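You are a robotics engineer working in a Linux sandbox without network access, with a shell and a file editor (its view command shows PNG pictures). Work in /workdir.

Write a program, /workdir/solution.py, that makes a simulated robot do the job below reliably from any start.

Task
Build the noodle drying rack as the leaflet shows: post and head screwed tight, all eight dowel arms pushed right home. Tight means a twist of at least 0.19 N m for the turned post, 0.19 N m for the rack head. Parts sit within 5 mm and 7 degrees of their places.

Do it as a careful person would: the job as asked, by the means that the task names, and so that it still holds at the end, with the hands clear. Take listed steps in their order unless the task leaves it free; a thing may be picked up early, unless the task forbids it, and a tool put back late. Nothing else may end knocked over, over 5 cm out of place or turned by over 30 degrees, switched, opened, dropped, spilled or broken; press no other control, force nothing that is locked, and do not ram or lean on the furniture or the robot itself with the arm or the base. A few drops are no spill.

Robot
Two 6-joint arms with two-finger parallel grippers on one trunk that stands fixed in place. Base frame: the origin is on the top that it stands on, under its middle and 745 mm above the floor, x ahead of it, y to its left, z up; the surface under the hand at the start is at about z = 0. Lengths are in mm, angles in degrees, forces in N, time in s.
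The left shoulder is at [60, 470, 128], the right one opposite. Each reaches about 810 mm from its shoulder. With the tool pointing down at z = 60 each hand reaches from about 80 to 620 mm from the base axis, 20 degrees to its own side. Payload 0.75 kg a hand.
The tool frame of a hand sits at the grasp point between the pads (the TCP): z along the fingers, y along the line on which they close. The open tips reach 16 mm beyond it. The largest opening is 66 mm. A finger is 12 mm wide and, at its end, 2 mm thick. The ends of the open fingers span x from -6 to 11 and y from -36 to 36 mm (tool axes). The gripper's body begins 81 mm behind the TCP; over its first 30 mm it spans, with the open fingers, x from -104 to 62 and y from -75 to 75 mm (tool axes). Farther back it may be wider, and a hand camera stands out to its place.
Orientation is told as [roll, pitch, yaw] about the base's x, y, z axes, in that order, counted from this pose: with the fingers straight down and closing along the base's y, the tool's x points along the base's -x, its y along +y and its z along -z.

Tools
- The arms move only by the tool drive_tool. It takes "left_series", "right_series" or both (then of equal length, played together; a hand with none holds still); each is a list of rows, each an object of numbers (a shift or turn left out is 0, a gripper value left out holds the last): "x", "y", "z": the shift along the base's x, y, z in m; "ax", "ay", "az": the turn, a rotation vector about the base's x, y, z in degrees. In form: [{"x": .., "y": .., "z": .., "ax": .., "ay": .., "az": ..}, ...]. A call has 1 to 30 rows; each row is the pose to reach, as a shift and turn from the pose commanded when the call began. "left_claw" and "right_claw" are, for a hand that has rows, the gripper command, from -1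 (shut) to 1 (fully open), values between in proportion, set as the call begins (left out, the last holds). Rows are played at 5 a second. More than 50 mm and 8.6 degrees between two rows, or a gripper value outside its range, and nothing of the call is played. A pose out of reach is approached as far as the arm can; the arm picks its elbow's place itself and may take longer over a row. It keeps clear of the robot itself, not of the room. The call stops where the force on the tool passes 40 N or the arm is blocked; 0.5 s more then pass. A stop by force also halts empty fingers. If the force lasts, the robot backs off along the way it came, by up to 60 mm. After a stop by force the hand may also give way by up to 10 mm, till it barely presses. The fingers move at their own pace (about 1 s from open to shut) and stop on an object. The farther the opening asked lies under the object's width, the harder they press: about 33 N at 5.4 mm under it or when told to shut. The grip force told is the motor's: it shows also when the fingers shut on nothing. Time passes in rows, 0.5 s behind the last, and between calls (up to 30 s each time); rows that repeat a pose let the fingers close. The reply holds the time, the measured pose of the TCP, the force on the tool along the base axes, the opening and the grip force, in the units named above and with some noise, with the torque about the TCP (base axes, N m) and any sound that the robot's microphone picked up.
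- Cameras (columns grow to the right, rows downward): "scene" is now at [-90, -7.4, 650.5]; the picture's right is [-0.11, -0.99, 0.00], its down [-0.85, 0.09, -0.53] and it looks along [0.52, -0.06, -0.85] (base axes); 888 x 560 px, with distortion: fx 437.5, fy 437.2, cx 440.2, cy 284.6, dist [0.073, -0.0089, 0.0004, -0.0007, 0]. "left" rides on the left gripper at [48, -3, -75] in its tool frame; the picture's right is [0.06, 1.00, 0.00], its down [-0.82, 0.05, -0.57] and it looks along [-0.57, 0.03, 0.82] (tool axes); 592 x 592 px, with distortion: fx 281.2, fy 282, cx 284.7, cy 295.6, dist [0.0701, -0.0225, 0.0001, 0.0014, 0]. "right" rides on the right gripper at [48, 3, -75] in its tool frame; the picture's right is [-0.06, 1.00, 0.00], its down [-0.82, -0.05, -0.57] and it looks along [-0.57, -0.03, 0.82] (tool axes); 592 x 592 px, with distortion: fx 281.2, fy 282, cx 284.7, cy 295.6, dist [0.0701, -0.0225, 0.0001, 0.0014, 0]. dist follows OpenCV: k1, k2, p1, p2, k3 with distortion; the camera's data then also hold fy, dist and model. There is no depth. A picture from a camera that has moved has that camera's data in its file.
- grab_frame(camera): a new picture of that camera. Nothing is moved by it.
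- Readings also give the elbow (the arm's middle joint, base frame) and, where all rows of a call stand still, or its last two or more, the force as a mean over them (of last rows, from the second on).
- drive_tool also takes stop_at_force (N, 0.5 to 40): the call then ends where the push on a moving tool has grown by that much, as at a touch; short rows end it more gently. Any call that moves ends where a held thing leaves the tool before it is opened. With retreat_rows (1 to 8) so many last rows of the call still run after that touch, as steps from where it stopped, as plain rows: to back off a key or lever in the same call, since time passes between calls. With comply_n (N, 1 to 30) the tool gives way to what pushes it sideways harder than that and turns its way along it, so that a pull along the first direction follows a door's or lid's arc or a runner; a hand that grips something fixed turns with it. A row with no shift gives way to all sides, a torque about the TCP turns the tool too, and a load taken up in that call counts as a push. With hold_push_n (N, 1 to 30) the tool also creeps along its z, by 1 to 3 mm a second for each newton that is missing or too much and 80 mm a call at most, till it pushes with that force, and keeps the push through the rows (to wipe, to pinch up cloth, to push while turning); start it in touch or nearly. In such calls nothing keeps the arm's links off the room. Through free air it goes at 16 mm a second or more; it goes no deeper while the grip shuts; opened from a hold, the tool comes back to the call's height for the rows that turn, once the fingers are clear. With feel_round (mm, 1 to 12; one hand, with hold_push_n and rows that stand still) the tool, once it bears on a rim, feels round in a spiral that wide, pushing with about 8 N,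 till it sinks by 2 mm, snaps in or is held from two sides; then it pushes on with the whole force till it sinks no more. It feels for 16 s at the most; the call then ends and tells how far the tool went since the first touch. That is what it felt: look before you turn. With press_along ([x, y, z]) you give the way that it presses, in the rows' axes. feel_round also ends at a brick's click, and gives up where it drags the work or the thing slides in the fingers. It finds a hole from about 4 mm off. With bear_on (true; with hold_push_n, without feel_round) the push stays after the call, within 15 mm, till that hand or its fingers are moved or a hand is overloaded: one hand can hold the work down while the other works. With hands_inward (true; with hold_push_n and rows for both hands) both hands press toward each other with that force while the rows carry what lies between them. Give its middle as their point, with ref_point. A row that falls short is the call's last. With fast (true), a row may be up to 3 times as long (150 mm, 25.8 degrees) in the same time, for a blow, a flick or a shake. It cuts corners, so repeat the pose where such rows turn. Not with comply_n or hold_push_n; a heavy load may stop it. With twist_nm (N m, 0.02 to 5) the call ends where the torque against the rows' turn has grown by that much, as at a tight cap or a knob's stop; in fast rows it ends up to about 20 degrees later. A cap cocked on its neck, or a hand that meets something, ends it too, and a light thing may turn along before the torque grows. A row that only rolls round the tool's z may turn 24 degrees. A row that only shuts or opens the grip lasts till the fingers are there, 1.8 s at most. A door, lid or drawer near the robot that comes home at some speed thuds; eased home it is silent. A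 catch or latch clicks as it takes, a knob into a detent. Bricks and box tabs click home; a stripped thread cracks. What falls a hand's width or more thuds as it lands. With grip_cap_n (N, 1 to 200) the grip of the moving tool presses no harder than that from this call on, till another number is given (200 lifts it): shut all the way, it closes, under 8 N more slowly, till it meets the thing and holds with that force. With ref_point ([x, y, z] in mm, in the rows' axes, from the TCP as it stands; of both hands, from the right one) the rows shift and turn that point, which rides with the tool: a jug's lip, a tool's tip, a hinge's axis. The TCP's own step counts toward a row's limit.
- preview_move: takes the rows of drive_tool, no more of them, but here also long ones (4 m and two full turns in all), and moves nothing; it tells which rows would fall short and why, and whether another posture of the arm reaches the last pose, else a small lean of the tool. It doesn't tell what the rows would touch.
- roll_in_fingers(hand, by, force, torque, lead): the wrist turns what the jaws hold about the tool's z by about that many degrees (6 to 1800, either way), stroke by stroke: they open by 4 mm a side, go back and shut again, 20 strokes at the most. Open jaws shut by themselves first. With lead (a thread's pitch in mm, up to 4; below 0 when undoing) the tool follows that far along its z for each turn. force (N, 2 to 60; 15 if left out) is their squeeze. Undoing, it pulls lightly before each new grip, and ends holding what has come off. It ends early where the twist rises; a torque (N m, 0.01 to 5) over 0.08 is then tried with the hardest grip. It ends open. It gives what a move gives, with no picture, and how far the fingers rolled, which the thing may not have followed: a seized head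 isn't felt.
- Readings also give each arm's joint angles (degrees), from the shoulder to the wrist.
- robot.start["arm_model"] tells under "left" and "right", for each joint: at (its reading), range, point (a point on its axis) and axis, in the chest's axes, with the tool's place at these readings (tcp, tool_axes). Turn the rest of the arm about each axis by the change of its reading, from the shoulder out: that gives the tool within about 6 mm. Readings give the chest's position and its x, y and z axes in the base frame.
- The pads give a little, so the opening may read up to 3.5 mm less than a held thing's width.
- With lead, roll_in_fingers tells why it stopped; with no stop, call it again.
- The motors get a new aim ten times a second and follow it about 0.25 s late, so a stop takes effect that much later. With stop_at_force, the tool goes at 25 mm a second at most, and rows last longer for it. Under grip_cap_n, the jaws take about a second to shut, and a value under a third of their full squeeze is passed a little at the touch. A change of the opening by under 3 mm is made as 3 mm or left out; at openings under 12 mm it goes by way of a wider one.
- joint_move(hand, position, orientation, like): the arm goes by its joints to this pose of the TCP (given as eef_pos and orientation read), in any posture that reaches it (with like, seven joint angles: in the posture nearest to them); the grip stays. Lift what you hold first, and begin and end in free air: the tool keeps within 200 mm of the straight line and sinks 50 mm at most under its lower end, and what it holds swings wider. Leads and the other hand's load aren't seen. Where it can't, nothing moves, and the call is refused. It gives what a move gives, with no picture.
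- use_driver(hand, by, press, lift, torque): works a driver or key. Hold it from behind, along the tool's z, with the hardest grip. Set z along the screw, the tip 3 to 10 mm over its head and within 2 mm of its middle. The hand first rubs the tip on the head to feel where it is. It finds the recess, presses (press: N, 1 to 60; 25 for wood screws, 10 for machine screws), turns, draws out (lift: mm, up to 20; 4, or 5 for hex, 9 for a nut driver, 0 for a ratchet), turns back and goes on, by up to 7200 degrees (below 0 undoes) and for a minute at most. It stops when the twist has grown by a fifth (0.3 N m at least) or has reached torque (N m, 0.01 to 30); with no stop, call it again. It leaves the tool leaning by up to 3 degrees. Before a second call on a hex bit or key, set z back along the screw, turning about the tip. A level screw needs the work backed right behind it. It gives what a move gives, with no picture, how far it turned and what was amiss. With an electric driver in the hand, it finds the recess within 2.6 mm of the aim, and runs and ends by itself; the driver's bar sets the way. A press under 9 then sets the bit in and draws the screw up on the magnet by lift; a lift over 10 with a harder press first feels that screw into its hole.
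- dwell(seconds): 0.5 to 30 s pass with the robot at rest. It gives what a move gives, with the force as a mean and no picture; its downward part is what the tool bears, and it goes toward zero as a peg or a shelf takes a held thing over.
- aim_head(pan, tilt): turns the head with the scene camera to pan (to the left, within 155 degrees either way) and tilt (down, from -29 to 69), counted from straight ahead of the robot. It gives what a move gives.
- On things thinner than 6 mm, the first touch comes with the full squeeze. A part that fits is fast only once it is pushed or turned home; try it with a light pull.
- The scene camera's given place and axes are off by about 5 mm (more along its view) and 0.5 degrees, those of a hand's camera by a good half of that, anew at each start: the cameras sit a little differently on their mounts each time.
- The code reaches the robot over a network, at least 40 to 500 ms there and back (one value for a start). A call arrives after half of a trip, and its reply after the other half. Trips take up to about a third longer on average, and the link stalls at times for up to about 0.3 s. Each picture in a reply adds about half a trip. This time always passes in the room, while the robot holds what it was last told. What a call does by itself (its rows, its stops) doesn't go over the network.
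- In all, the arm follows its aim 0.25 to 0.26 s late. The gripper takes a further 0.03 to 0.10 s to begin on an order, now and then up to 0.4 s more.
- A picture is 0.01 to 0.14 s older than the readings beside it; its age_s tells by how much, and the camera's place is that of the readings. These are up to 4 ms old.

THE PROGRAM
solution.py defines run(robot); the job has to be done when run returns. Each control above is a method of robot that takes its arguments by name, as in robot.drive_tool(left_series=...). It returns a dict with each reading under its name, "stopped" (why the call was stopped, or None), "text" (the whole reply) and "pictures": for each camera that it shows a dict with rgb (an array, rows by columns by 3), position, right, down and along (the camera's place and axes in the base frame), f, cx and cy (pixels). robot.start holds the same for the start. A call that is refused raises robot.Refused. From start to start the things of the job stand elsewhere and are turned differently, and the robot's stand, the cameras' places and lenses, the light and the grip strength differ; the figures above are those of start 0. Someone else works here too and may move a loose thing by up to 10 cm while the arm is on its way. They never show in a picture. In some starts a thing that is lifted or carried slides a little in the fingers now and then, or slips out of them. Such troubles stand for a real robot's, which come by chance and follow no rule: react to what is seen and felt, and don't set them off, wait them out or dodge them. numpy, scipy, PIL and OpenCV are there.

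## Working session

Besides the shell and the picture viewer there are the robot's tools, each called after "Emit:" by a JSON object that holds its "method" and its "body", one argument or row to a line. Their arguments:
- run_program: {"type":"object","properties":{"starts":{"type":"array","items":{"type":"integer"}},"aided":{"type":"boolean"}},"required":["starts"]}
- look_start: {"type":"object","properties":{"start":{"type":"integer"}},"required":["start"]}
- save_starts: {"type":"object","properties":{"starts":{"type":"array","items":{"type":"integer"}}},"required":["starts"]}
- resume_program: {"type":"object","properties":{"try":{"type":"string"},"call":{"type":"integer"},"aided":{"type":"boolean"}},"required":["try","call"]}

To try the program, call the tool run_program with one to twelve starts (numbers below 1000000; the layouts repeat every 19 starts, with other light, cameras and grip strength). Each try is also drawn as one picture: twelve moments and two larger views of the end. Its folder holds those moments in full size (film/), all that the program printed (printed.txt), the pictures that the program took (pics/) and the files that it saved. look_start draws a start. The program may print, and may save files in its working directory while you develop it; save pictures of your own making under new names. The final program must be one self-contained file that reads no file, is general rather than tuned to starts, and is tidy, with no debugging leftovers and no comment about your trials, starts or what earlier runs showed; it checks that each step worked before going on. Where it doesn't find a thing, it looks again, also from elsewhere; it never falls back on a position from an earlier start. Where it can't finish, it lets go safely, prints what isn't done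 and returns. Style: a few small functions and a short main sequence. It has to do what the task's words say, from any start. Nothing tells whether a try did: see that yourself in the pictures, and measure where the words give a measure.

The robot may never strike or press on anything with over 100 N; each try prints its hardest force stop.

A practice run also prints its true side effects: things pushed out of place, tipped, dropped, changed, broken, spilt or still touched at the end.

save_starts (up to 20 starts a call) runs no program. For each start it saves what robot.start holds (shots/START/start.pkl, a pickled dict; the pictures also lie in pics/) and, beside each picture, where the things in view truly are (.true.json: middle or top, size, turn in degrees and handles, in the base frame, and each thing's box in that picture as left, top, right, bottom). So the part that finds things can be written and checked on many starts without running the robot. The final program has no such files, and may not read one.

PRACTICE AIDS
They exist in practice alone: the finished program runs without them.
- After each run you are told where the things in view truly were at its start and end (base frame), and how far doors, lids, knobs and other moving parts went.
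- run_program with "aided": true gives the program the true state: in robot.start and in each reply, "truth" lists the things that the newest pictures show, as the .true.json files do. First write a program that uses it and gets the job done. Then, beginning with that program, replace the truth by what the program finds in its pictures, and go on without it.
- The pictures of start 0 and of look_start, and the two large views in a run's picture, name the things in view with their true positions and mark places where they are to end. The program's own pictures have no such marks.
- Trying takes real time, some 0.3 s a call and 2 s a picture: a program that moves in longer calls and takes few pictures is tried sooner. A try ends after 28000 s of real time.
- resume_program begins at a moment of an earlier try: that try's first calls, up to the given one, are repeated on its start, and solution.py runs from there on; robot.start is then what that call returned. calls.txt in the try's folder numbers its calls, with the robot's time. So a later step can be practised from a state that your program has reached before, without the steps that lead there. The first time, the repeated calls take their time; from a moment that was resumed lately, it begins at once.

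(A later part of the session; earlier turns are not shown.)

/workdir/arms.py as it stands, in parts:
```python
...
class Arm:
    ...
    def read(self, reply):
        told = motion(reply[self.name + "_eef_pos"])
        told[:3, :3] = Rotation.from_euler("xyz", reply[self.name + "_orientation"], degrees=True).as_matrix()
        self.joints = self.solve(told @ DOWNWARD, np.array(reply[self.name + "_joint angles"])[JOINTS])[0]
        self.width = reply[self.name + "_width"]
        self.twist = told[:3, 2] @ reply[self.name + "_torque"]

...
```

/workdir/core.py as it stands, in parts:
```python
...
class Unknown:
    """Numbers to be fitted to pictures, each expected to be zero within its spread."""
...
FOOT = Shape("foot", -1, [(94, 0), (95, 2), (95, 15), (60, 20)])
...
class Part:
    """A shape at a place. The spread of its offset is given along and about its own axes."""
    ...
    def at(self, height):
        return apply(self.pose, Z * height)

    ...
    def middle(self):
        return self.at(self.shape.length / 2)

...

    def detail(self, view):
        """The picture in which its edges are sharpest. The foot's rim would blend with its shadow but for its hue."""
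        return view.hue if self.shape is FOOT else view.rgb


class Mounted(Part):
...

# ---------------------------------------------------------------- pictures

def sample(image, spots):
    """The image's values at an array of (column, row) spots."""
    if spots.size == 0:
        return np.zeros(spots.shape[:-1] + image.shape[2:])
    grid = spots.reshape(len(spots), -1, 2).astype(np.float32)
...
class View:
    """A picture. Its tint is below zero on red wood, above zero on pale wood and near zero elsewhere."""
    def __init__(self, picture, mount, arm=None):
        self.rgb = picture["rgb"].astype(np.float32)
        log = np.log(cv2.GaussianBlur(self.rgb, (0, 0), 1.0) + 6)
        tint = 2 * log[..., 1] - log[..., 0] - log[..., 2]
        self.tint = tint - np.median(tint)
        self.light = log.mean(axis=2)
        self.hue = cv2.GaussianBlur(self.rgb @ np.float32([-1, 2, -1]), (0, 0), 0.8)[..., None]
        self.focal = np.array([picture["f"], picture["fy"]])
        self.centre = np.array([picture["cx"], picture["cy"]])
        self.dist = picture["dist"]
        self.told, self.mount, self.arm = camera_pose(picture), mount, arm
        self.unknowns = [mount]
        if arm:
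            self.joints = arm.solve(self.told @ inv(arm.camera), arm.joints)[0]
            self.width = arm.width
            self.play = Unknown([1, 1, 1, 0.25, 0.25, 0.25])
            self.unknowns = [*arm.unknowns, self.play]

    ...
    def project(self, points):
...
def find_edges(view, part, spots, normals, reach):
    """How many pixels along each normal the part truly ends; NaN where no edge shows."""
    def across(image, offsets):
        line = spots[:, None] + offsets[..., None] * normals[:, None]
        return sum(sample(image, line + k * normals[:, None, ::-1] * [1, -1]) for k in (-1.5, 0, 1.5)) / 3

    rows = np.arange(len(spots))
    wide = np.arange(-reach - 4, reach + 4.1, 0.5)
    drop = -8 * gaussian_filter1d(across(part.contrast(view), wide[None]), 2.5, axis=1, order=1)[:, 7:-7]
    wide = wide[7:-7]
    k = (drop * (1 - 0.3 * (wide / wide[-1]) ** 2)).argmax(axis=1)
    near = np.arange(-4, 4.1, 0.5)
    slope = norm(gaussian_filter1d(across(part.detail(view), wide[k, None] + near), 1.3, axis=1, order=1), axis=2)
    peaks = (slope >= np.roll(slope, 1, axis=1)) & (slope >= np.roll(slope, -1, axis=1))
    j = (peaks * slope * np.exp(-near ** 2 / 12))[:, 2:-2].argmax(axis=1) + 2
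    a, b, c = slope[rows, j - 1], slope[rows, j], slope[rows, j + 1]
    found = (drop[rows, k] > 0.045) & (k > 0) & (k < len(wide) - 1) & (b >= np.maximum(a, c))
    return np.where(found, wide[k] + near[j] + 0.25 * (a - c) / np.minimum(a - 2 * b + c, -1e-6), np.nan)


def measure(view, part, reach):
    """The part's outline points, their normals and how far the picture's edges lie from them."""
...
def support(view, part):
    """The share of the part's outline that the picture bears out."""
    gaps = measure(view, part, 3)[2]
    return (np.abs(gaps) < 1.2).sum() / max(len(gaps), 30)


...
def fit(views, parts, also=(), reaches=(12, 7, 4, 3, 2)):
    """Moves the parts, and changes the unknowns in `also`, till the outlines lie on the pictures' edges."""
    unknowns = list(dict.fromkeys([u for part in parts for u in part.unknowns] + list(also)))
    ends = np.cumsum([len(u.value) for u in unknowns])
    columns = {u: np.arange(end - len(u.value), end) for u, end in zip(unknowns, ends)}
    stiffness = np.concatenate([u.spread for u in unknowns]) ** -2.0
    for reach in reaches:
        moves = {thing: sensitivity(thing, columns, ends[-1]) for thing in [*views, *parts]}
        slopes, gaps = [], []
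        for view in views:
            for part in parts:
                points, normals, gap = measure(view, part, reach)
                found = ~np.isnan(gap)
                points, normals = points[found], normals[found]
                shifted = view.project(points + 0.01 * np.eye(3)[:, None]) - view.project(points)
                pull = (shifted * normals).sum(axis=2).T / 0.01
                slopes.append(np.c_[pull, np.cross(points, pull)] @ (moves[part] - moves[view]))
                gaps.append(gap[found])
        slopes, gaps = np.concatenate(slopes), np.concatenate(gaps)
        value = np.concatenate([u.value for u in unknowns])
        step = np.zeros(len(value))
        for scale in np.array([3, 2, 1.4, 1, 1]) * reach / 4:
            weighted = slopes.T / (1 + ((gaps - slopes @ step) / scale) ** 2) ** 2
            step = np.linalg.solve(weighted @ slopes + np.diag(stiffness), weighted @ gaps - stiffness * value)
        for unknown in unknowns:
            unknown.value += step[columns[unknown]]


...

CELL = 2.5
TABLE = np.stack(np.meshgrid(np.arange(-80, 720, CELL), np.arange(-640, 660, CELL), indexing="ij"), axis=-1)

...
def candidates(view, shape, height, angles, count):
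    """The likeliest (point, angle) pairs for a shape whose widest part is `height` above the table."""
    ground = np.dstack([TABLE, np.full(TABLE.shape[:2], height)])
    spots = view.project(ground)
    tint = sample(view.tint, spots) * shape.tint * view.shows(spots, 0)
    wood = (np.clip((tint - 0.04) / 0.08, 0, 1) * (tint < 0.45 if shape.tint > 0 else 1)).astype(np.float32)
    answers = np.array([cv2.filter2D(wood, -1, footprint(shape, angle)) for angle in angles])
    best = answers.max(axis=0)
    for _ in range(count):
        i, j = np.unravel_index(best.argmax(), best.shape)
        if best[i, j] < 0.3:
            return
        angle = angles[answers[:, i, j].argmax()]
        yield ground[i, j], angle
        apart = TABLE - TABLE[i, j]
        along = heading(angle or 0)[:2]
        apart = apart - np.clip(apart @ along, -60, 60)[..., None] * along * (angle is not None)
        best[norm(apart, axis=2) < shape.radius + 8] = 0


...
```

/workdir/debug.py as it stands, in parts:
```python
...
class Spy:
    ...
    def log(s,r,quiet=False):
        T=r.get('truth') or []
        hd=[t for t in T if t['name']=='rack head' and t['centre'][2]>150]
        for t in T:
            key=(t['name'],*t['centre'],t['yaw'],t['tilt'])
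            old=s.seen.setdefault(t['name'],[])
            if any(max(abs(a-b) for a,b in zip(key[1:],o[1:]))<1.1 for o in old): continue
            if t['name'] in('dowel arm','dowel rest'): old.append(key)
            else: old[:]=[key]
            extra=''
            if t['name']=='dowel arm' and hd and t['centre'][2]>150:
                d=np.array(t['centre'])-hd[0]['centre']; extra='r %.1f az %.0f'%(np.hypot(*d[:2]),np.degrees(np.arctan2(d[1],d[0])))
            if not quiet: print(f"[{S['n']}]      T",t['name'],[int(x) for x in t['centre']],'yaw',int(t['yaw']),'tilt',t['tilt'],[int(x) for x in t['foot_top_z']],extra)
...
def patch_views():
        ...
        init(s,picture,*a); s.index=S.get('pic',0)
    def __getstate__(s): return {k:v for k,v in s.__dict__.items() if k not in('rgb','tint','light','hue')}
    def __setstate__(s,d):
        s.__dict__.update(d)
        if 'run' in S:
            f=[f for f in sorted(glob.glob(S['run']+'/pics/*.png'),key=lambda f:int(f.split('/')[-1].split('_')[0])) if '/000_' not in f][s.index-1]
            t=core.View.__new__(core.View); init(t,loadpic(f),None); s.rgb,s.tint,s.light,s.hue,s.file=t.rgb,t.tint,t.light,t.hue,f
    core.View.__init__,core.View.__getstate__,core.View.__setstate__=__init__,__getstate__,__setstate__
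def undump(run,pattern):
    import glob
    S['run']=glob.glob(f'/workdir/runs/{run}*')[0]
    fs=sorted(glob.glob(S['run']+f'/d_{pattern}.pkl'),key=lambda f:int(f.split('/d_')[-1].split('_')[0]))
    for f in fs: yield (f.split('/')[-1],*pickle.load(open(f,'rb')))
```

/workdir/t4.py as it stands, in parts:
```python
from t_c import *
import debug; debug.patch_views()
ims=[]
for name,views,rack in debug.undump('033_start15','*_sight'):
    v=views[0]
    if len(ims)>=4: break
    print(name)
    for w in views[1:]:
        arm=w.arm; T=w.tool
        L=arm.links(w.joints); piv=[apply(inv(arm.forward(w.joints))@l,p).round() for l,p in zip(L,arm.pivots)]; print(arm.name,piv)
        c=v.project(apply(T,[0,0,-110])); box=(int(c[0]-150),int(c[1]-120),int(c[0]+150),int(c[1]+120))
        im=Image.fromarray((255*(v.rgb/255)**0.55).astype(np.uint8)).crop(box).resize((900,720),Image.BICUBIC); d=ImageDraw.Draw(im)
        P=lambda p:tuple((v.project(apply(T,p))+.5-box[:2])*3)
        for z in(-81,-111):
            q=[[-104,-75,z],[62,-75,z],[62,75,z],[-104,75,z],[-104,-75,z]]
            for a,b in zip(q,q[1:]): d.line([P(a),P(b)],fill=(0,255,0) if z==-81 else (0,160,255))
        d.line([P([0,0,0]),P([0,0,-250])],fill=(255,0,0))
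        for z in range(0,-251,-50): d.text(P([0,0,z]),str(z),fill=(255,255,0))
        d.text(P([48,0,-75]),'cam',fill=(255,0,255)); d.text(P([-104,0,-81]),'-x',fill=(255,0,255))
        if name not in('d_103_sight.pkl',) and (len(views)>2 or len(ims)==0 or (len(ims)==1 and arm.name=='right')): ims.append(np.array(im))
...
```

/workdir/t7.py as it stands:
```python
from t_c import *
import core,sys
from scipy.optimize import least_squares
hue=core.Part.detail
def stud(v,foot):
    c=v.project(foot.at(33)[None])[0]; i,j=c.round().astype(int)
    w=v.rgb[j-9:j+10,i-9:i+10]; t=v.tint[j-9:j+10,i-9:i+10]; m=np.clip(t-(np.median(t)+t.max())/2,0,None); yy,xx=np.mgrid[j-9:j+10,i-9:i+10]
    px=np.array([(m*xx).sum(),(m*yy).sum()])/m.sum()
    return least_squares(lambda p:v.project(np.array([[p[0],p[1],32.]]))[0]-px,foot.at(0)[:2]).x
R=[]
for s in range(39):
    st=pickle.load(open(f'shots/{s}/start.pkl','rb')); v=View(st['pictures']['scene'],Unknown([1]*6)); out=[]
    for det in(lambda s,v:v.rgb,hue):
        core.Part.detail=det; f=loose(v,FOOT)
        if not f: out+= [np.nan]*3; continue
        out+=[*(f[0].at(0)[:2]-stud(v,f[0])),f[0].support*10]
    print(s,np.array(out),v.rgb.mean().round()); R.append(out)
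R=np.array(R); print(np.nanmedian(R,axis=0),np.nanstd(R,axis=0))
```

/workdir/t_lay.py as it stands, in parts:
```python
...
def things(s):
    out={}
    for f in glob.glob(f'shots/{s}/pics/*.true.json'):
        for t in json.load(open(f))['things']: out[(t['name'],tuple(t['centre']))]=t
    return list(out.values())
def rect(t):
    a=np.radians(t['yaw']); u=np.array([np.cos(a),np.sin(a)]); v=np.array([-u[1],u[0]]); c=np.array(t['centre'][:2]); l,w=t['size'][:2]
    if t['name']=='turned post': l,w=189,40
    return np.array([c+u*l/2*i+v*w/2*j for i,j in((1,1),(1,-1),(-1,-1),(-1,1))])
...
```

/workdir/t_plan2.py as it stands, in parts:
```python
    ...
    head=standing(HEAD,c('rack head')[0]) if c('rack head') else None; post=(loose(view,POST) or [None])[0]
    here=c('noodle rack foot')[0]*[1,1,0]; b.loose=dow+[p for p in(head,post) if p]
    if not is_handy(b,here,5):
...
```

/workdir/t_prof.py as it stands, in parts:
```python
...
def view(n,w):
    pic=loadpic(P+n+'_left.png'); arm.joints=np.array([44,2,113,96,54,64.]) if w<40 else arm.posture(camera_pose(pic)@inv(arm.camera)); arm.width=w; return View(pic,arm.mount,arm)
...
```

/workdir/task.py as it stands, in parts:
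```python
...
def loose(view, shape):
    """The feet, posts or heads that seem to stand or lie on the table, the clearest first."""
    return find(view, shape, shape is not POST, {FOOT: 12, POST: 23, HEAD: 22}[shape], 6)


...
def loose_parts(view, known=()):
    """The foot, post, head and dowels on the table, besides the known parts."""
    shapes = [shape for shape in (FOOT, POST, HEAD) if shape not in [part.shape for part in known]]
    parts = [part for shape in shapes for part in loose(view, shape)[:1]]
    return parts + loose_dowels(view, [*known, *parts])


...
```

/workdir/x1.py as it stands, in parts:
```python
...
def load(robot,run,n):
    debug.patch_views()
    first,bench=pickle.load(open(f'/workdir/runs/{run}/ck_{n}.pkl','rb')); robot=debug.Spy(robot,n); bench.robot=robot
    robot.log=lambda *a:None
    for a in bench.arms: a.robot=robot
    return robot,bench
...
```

View /workdir/v/a.png

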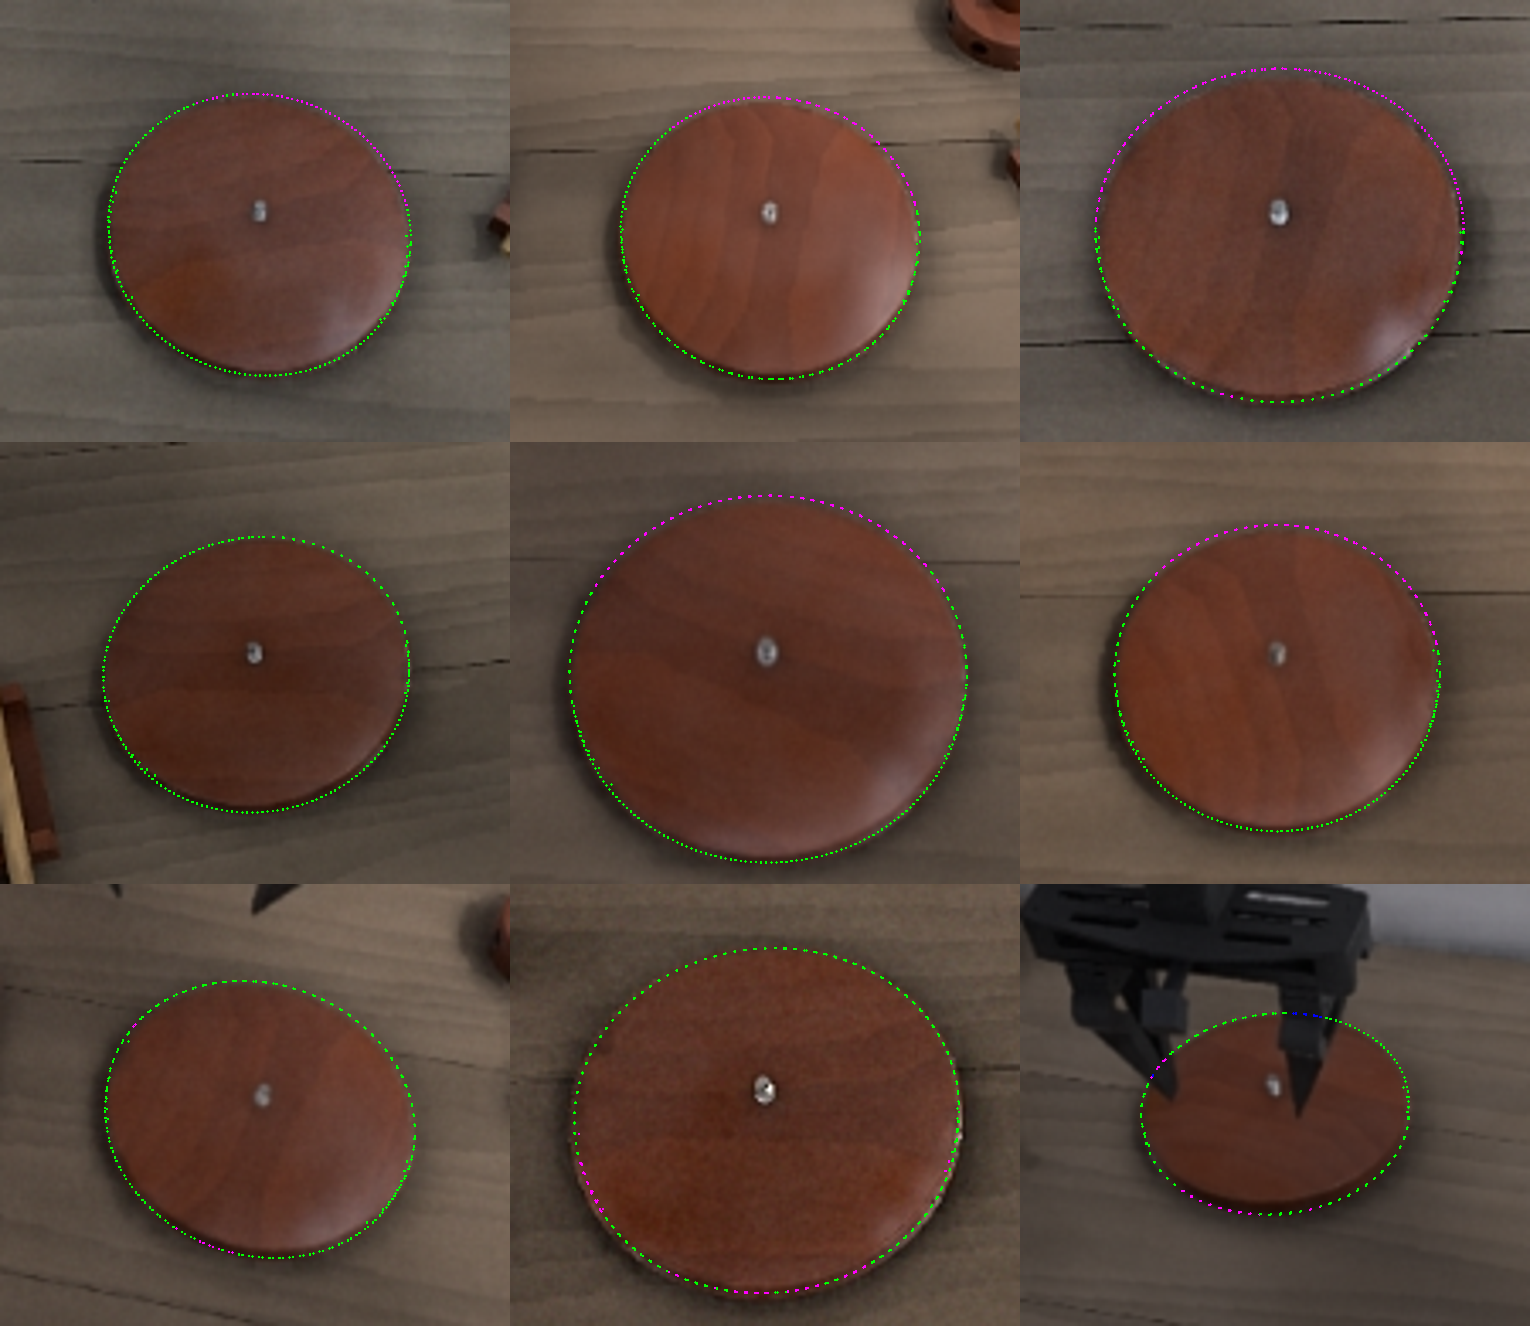

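```bash
cd /workdir && python - <<'E'
s=open('core.py').read()
s=s.replace('''
    def detail(self, view):
        """The picture in which its edges are sharpest. The foot's rim would blend with its shadow but for its hue."""
        return view.hue if self.shape is FOOT else view.rgb
''','').replace('''
    def detail(self, view):
        return view.rgb
''','').replace('''        self.hue = cv2.GaussianBlur(self.rgb @ np.float32([-1, 2, -1]), (0, 0), 0.8)[..., None]
''','').replace("part.detail(view)","view.rgb")
s=s.replace('''    gaps = measure(view, part, 3)[2]
    return (np.abs(gaps) < 1.2).sum() / max(len(gaps), 30)''','''    points, _, gaps = measure(view, part, 3)
    return (np.abs(gaps) < np.where(points[:, 2] > SHADE, 1.2, 3.5)).sum() / max(len(gaps), 30)''')
s=s.replace("found = ~np.isnan(gap)\n","found = ~np.isnan(gap) & (points[:, 2] > SHADE)\n")
s=s.replace('''# ---------------------------------------------------------------- pictures

''','''# ---------------------------------------------------------------- pictures

SHADE = 3  # Edges lower than this above the table blend with their shadows.


''')
open('core.py','w').write(s)
s=open('debug.py').read()
s=s.replace("('rgb','tint','light','hue')","('rgb','tint','light')").replace("s.rgb,s.tint,s.light,s.hue,s.file=t.rgb,t.tint,t.light,t.hue,f","s.rgb,s.tint,s.light,s.file=t.rgb,t.tint,t.light,f")
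open('debug.py','w').write(s)
s=open('t7.py').read()
s=s[:s.index('R=[]')].replace("hue=core.Part.detail\n","")+'''
import debug; debug.patch_views()
def views():
    for s in range(39):
        st=pickle.load(open(f'shots/{s}/start.pkl','rb')); yield s,View(st['pictures']['scene'],Unknown([1]*6))
    for r in('035_start7','035_start9','035_start12','035_start1/'):
        yield r,next(debug.undump(r,'54_survey'))[1]
R=[]
for s,v in views():
    out=[]
    for sh in(-9,3):
        core.SHADE=sh; f=loose(v,FOOT)
        if not f: out+= [np.nan]*3; continue
        out+=[*(f[0].at(0)[:2]-stud(v,f[0])),f[0].support*10]
    print(s,np.array(out),v.rgb.mean().round())
    if s not in(15,34): R.append(out)
R=np.array(R); print(np.nanmedian(R,axis=0),np.nanstd(R,axis=0))
'''
open('t7.py','w').write(s)
E
python t7.py
```

```text
0 [0.8 0.3 9.3 0.2 0.3 9.7] 115.0
1 [0.7 0.5 8.1 0.1 0.4 8.5] 94.0
2 [-1.4  1.6  5.6  2.3  1.7  8.9] 83.0
3 [0.5 0.6 8.5 0.3 0.4 9.6] 83.0
4 [ 0.2  0.5  7.2 -0.6  0.7  8.7] 112.0
5 [ 0.7  0.5  8.7 -0.1  0.6  9.6] 112.0
6 [-0.2  0.5  8.1 -0.2  0.5  9.9] 90.0
7 [1.1 0.3 6.9 0.6 0.3 9.7] 195.0
8 [ 0.8  1.7  8.  -0.3  1.7  9.8] 111.0
9 [ 0.3 -0.5  8.1 -0.2 -0.5  9.8] 79.0
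10 [-0.   0.3  7.3  0.2  0.2  9.5] 90.0
11 [1.  0.6 8.  1.  0.5 9.7] 96.0
12 [0.3 0.6 9.4 0.5 0.5 9.8] 91.0
13 [ 7.  -0.5  6.2 -1.   0.8  8.4] 128.0
14 [-0.6  0.5  9.2 -0.7  0.4  9.7] 79.0
15 [-14.6  10.9   8.5 -12.   10.5   8.8] 89.0
16 [ 0.6 -1.1  7.4  0.7 -1.1  9.2] 101.0
17 [-1.2  0.4  6.9 -1.4  0.4  8.2] 82.0
18 [ 0.5  0.6  8.6  0.8  0.6 10. ] 122.0
19 [-0.4  0.7  9.5  0.2  0.9  9.8] 104.0
20 [ 0.3  0.9  9.4  0.8  0.7 10. ] 91.0
21 [-0.1  1.1  9.2 -0.1  1.1  9.9] 82.0
22 [1.1 0.2 7.5 0.9 0.1 9.9] 85.0
23 [0.7 0.7 8.5 0.9 0.6 9.8] 88.0
24 [-0.5  2.1  5.6 -2.2  1.1  9. ] 105.0
25 [1.8 0.3 8.2 1.3 0.4 9.9] 97.0
26 [-0.7  0.2  7.6 -1.2 -0.1  8.4] 80.0
27 [ 0.5  0.8  9.4 -0.1  0.7  9.8] 95.0
28 [-0.3  0.8  8.2 -0.2  0.8  9.5] 103.0
29 [-0.  -0.   7.2 -0.3 -0.2  9.8] 95.0
30 [ 0.8  1.4  6.7 -0.5  1.6  8. ] 109.0
31 [-0.2  0.2  8.   0.1  0.1 10. ] 90.0
32 [1.1 0.  7.8 0.2 0.3 9.3] 96.0
33 [ 0.2  0.9  8.8 -0.5  1.   9. ] 81.0
34 [-9.2 13.2  6.9 -9.5 13.7  8.1] 103.0
35 [-0.7  0.5  8.1 -0.   0.3  9.9] 100.0
36 [1.7 0.7 7.8 1.8 0.7 9.5] 88.0
37 [ 0.8  0.1  8.5 -1.3  0.3  9. ] 86.0
38 [1.3 1.6 6.3 1.6 1.4 8.6] 93.0
035_start7 [6.2 0.8 6.9 1.5 0.1 9.5] 213.0
035_start9 [ 0.3 -0.4  8.1  0.3 -0.5  9.5] 82.0
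035_start12 [ 0.4  0.3  9.  -0.2  0.2  9.9] 102.0Traceback (most recent call last):
  File "/workdir/t7.py", line 15, in views
    yield r,next(debug.undump(r,'54_survey'))[1]
            ~~~~^^^^^^^^^^^^^^^^^^^^^^^^^^^^^
StopIteration

The above exception was the direct cause of the following exception:

Traceback (most recent call last):
  File "/workdir/t7.py", line 17, in <module>
    for s,v in views():
               ~~~~~^^
RuntimeError: generator raised StopIteration
```

```bash
cd /workdir && cat > t9.py <<'E'
from t_c import *
import core,sys,debug; debug.patch_views()
def views():
    for r,n,s in(('035_start7',54,7),('035_start7',75,7),('035_start7',201,7),('035_start9',54,9),('035_start12',54,12)):
        yield r,s,next(debug.undump(r,f'{n}_survey'))[1]
    for s in range(39):
        st=pickle.load(open(f'shots/{s}/start.pkl','rb')); yield s,s,View(st['pictures']['scene'],Unknown([1]*6))
N={'foot':'noodle rack foot','post':'turned post','head':'rack head','dowel':'dowel arm'}
for tag,s,v in views():
    T=things(s); P=loose_parts(v); out=[]; used=set()
    for p in P:
        ts=[t for t in T if t['name']==N[p.shape.name]]; d=[norm(p.middle[:2]-t['centre'][:2]) for t in ts]
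        if not d or min(d)>22: out.append(f'FALSE {p.shape.name} {p.middle[:2].round()} {p.support:.2f}')
        else: used.add(id(ts[int(np.argmin(d))]))
    out+=[f"miss {t['name']} {t['centre'][:2]}" for t in T if t['name'] in N.values() and id(t) not in used]
    print(tag,[round(float(p.support),2) for p in P if p.shape.name!='dowel'],round(min([p.support for p in P if p.shape.name=='dowel']),2),out)
E
python t9.py
```

```text
035_start7 [0.95, 0.95] 0.87 ['miss turned post [516.0, 237.0]']
035_start7 [0.94, 0.95] 0.88 ['miss turned post [516.0, 237.0]']
035_start7 [0.92, 0.95] 0.88 ['miss turned post [516.0, 237.0]']
035_start9 [0.95, 1.0, 0.96] 0.75 []
035_start12 [0.99, 0.93, 0.87] 0.95 []
0 [0.97, 0.99, 0.95] 0.82 []
1 [0.85, 0.95, 0.97] 0.84 []
2 [0.89, 0.88, 0.8] 0.94 []
3 [0.96, 0.61, 0.98] 0.56 ['FALSE dowel [675. 605.] 0.56']
4 [0.87, 0.79] 0.85 ['miss turned post [548.0, 282.0]']
5 [0.96, 0.98, 0.97] 0.83 []
6 [0.99, 0.96, 0.93] 0.79 []
7 [0.97, 0.66, 0.95] 0.8 []
8 [0.98, 0.98, 0.84] 0.76 []
9 [0.98, 1.0, 0.97] 0.69 []
10 [0.95, 0.97, 0.96] 0.86 []
11 [0.97, 0.88, 0.95] 0.83 []
12 [0.98, 0.89, 0.89] 0.98 ['FALSE post [437. 339.] 0.89', 'miss turned post [415.0, 338.0]']
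13 [0.84, 0.77, 0.92] 0.77 []
14 [0.97, 0.96, 0.93] 0.91 []
15 [0.88, 0.98, 0.88] 0.83 []
16 [0.92, 0.99, 0.95] 0.85 []
17 [0.82, 0.99, 0.96] 0.8 []
18 [1.0, 0.56, 0.8] 0.8 ['FALSE post [531. 377.] 0.56', 'miss turned post [522.0, 341.0]']
19 [0.98, 0.95, 0.98] 0.85 []
20 [1.0, 0.97] 0.58 ['FALSE dowel [544. 310.] 0.58', 'miss turned post [562.0, 317.0]']
21 [0.99, 0.99, 0.84] 0.74 []
22 [0.99, 0.58, 0.96] 0.86 []
23 [0.98, 0.82] 0.85 ['miss turned post [548.0, 282.0]']
24 [0.9, 0.95, 0.96] 0.9 []
25 [0.99, 0.98, 0.99] 0.76 []
26 [0.84, 0.96, 0.93] 0.83 []
27 [0.98, 0.97, 0.87] 0.81 []
28 [0.95, 0.98] 0.65 ['miss dowel arm [244.0, -413.0]', 'miss turned post [565.0, 297.0]']
29 [0.98, 0.99, 0.96] 0.84 []
30 [0.8, 0.92] 0.78 ['miss turned post [498.0, 409.0]']
31 [1.0, 0.87, 0.86] 0.89 []
32 [0.93, 0.88, 0.96] 0.68 []
33 [0.9, 0.97, 0.91] 0.85 []
34 [0.81, 0.89, 0.94] 0.65 ['FALSE dowel [688. 629.] 0.65']
35 [0.99, 0.97, 0.98] 0.83 []
36 [0.95, 0.93, 0.95] 0.83 []
37 [0.9, 0.87, 0.76] 0.64 []
38 [0.86, 0.74, 0.97] 0.82 []
```

```bash
cd /workdir && python - <<'E'
s=open('core.py').read()
old=s[s.index("    wood = (np.clip((tint - 0.04)"):s.index("    answers = np.array")]
new='''    yellow = cv2.dilate(tint * shape.tint, np.ones((7, 7))) > YELLOW
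    wood = (np.clip((tint - 0.03) / 0.06, 0, 1) * ~yellow).astype(np.float32)
'''
s=s.replace(old,new).replace("CELL = 2.5\n","YELLOW = 0.45\nCELL = 2.5\n")
open('core.py','w').write(s)
E
python t9.py; cat > t10.py <<'E'
from t_c import *
for s in range(39):
    st=pickle.load(open(f'shots/{s}/start.pkl','rb')); v=View(st['pictures']['scene'],Unknown([1]*6))
    ds=[p for p in loose_parts(v) if p.shape.tint>0]
    t=np.concatenate([sample(v.tint,v.project(np.linspace(p.at(0),p.at(p.shape.length),30))) for p in ds])
    y=v.tint[v.tint>0.45]
    print(s,'wood %.2f %.2f'%(np.median(t),t.max()),'yellow',len(y),np.percentile(y,[20,50,80]).round(2).tolist() if len(y) else '',end=' | ' if s%2==0 else '\n')
E
python t10.py
```

```text
035_start7 [0.95, 0.95] 0.87 ['miss turned post [516.0, 237.0]']
035_start7 [0.94, 0.95] 0.88 ['miss turned post [516.0, 237.0]']
035_start7 [0.92, 0.95] 0.6 ['FALSE dowel [556. 251.] 0.60', 'miss turned post [516.0, 237.0]']
035_start9 [0.95, 0.99, 0.96] 0.73 []
035_start12 [0.99, 0.93, 0.88] 0.95 []
0 [0.97, 0.99, 0.95] 0.79 []
1 [0.84, 0.95, 0.97] 0.84 []
2 [0.89, 0.9, 0.79] 0.94 []
3 [0.96, 0.59, 0.98] 0.93 []
4 [0.87, 0.79] 0.85 ['miss turned post [548.0, 282.0]']
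5 [0.96, 0.98, 0.97] 0.83 []
6 [0.99, 0.96, 0.93] 0.79 []
7 [0.97, 0.95] 0.8 ['miss turned post [516.0, 237.0]']
8 [0.98, 1.0, 0.84] 0.77 []
9 [0.98, 1.0, 0.97] 0.69 []
10 [0.95, 0.97, 0.96] 0.86 []
11 [0.97, 0.89, 0.96] 0.83 []
12 [0.98, 0.95, 0.89] 0.98 ['FALSE post [438. 340.] 0.95', 'miss turned post [415.0, 338.0]']
13 [0.84, 0.8, 0.92] 0.77 []
14 [0.98, 0.97, 0.93] 0.91 []
15 [0.88, 0.98, 0.88] 0.83 []
16 [0.92, 0.99, 0.95] 0.85 []
17 [0.82, 0.99, 0.96] 0.8 []
18 [1.0, 0.8] 0.8 ['miss turned post [522.0, 341.0]']
19 [0.98, 0.95, 0.98] 0.85 []
20 [1.0, 0.97] 0.58 ['FALSE dowel [544. 310.] 0.58', 'miss turned post [562.0, 317.0]']
21 [0.99, 0.99, 0.85] 0.74 []
22 [0.99, 0.58, 0.96] 0.86 []
23 [0.98, 0.82] 0.85 ['miss turned post [548.0, 282.0]']
24 [0.9, 0.95, 0.95] 0.9 []
25 [0.99, 0.98, 0.99] 0.76 []
26 [0.84, 0.95, 0.93] 0.83 []
27 [0.99, 0.97, 0.88] 0.81 []
28 [0.96, 0.98] 0.65 ['miss dowel arm [244.0, -413.0]', 'miss turned post [565.0, 297.0]']
29 [0.98, 0.99, 0.96] 0.84 []
30 [0.8, 0.46, 0.92] 0.77 []
31 [1.0, 0.87, 0.86] 0.89 []
32 [0.93, 0.84, 0.96] 0.71 []
33 [0.9, 0.97, 0.91] 0.85 []
34 [0.81, 0.88, 0.94] 0.92 []
35 [0.99, 0.97, 0.98] 0.83 []
36 [0.95, 0.92, 0.95] 0.83 []
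37 [0.9, 0.76] 0.64 ['miss turned post [522.0, 341.0]']
38 [0.86, 0.97] 0.82 ['miss turned post [453.0, 318.0]']
0 wood 0.14 0.22 yellow 1782 [0.62, 0.71, 0.78] | 1 wood 0.16 0.21 yellow 860 [0.53, 0.64, 0.69]
2 wood 0.12 0.19 yellow 1678 [0.58, 0.63, 0.69] | 3 wood 0.12 0.22 yellow 3271 [0.6, 0.68, 0.8]
4 wood 0.15 0.19 yellow 2515 [0.56, 0.73, 0.86] | 5 wood 0.15 0.24 yellow 3417 [0.65, 0.77, 0.87]
6 wood 0.15 0.21 yellow 2651 [0.69, 0.76, 0.88] | 7 wood 0.16 0.26 yellow 1205 [0.66, 0.77, 0.82]
8 wood 0.16 0.21 yellow 1067 [0.5, 0.6, 0.73] | 9 wood 0.11 0.21 yellow 3624 [0.63, 0.71, 0.83]
10 wood 0.15 0.20 yellow 3579 [0.69, 0.75, 0.88] | 11 wood 0.14 0.18 yellow 3154 [0.7, 0.77, 0.92]
12 wood 0.12 0.17 yellow 990 [0.53, 0.62, 0.68] | 13 wood 0.14 0.19 yellow 1925 [0.55, 0.73, 0.85]
14 wood 0.12 0.18 yellow 3189 [0.63, 0.71, 0.82] | 15 wood 0.15 0.20 yellow 893 [0.54, 0.65, 0.8]
16 wood 0.13 0.20 yellow 2442 [0.52, 0.64, 0.77] | 17 wood 0.12 0.18 yellow 1563 [0.53, 0.62, 0.67]
18 wood 0.14 0.20 yellow 2224 [0.68, 0.75, 0.88] | 19 wood 0.15 0.21 yellow 3523 [0.7, 0.75, 0.87]
20 wood 0.13 0.21 yellow 1375 [0.55, 0.68, 0.81] | 21 wood 0.14 0.20 yellow 1568 [0.6, 0.68, 0.72]
22 wood 0.13 0.31 yellow 3219 [0.59, 0.67, 0.77] | 23 wood 0.15 0.18 yellow 4237 [0.66, 0.73, 0.88]
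24 wood 0.11 0.19 yellow 3139 [0.59, 0.66, 0.76] | 25 wood 0.14 0.18 yellow 1691 [0.63, 0.68, 0.72]
26 wood 0.14 0.21 yellow 3639 [0.63, 0.7, 0.82] | 27 wood 0.14 0.18 yellow 1459 [0.64, 0.72, 0.77]
28 wood 0.13 0.18 yellow 4821 [0.65, 0.72, 0.85] | 29 wood 0.12 0.18 yellow 1689 [0.6, 0.64, 0.68]
30 wood 0.14 0.19 yellow 2790 [0.58, 0.72, 0.86] | 31 wood 0.14 0.19 yellow 3698 [0.7, 0.76, 0.9]
32 wood 0.14 0.19 yellow 2876 [0.53, 0.65, 0.77] | 33 wood 0.13 0.18 yellow 3413 [0.61, 0.66, 0.77]
34 wood 0.13 0.18 yellow 490 [0.54, 0.68, 0.79] | 35 wood 0.15 0.19 yellow 1126 [0.6, 0.7, 0.75]
36 wood 0.14 0.21 yellow 2170 [0.65, 0.7, 0.76] | 37 wood 0.13 0.18 yellow 1290 [0.58, 0.66, 0.71]
38 wood 0.14 0.19 yellow 3603 [0.59, 0.7, 0.82] | 
```

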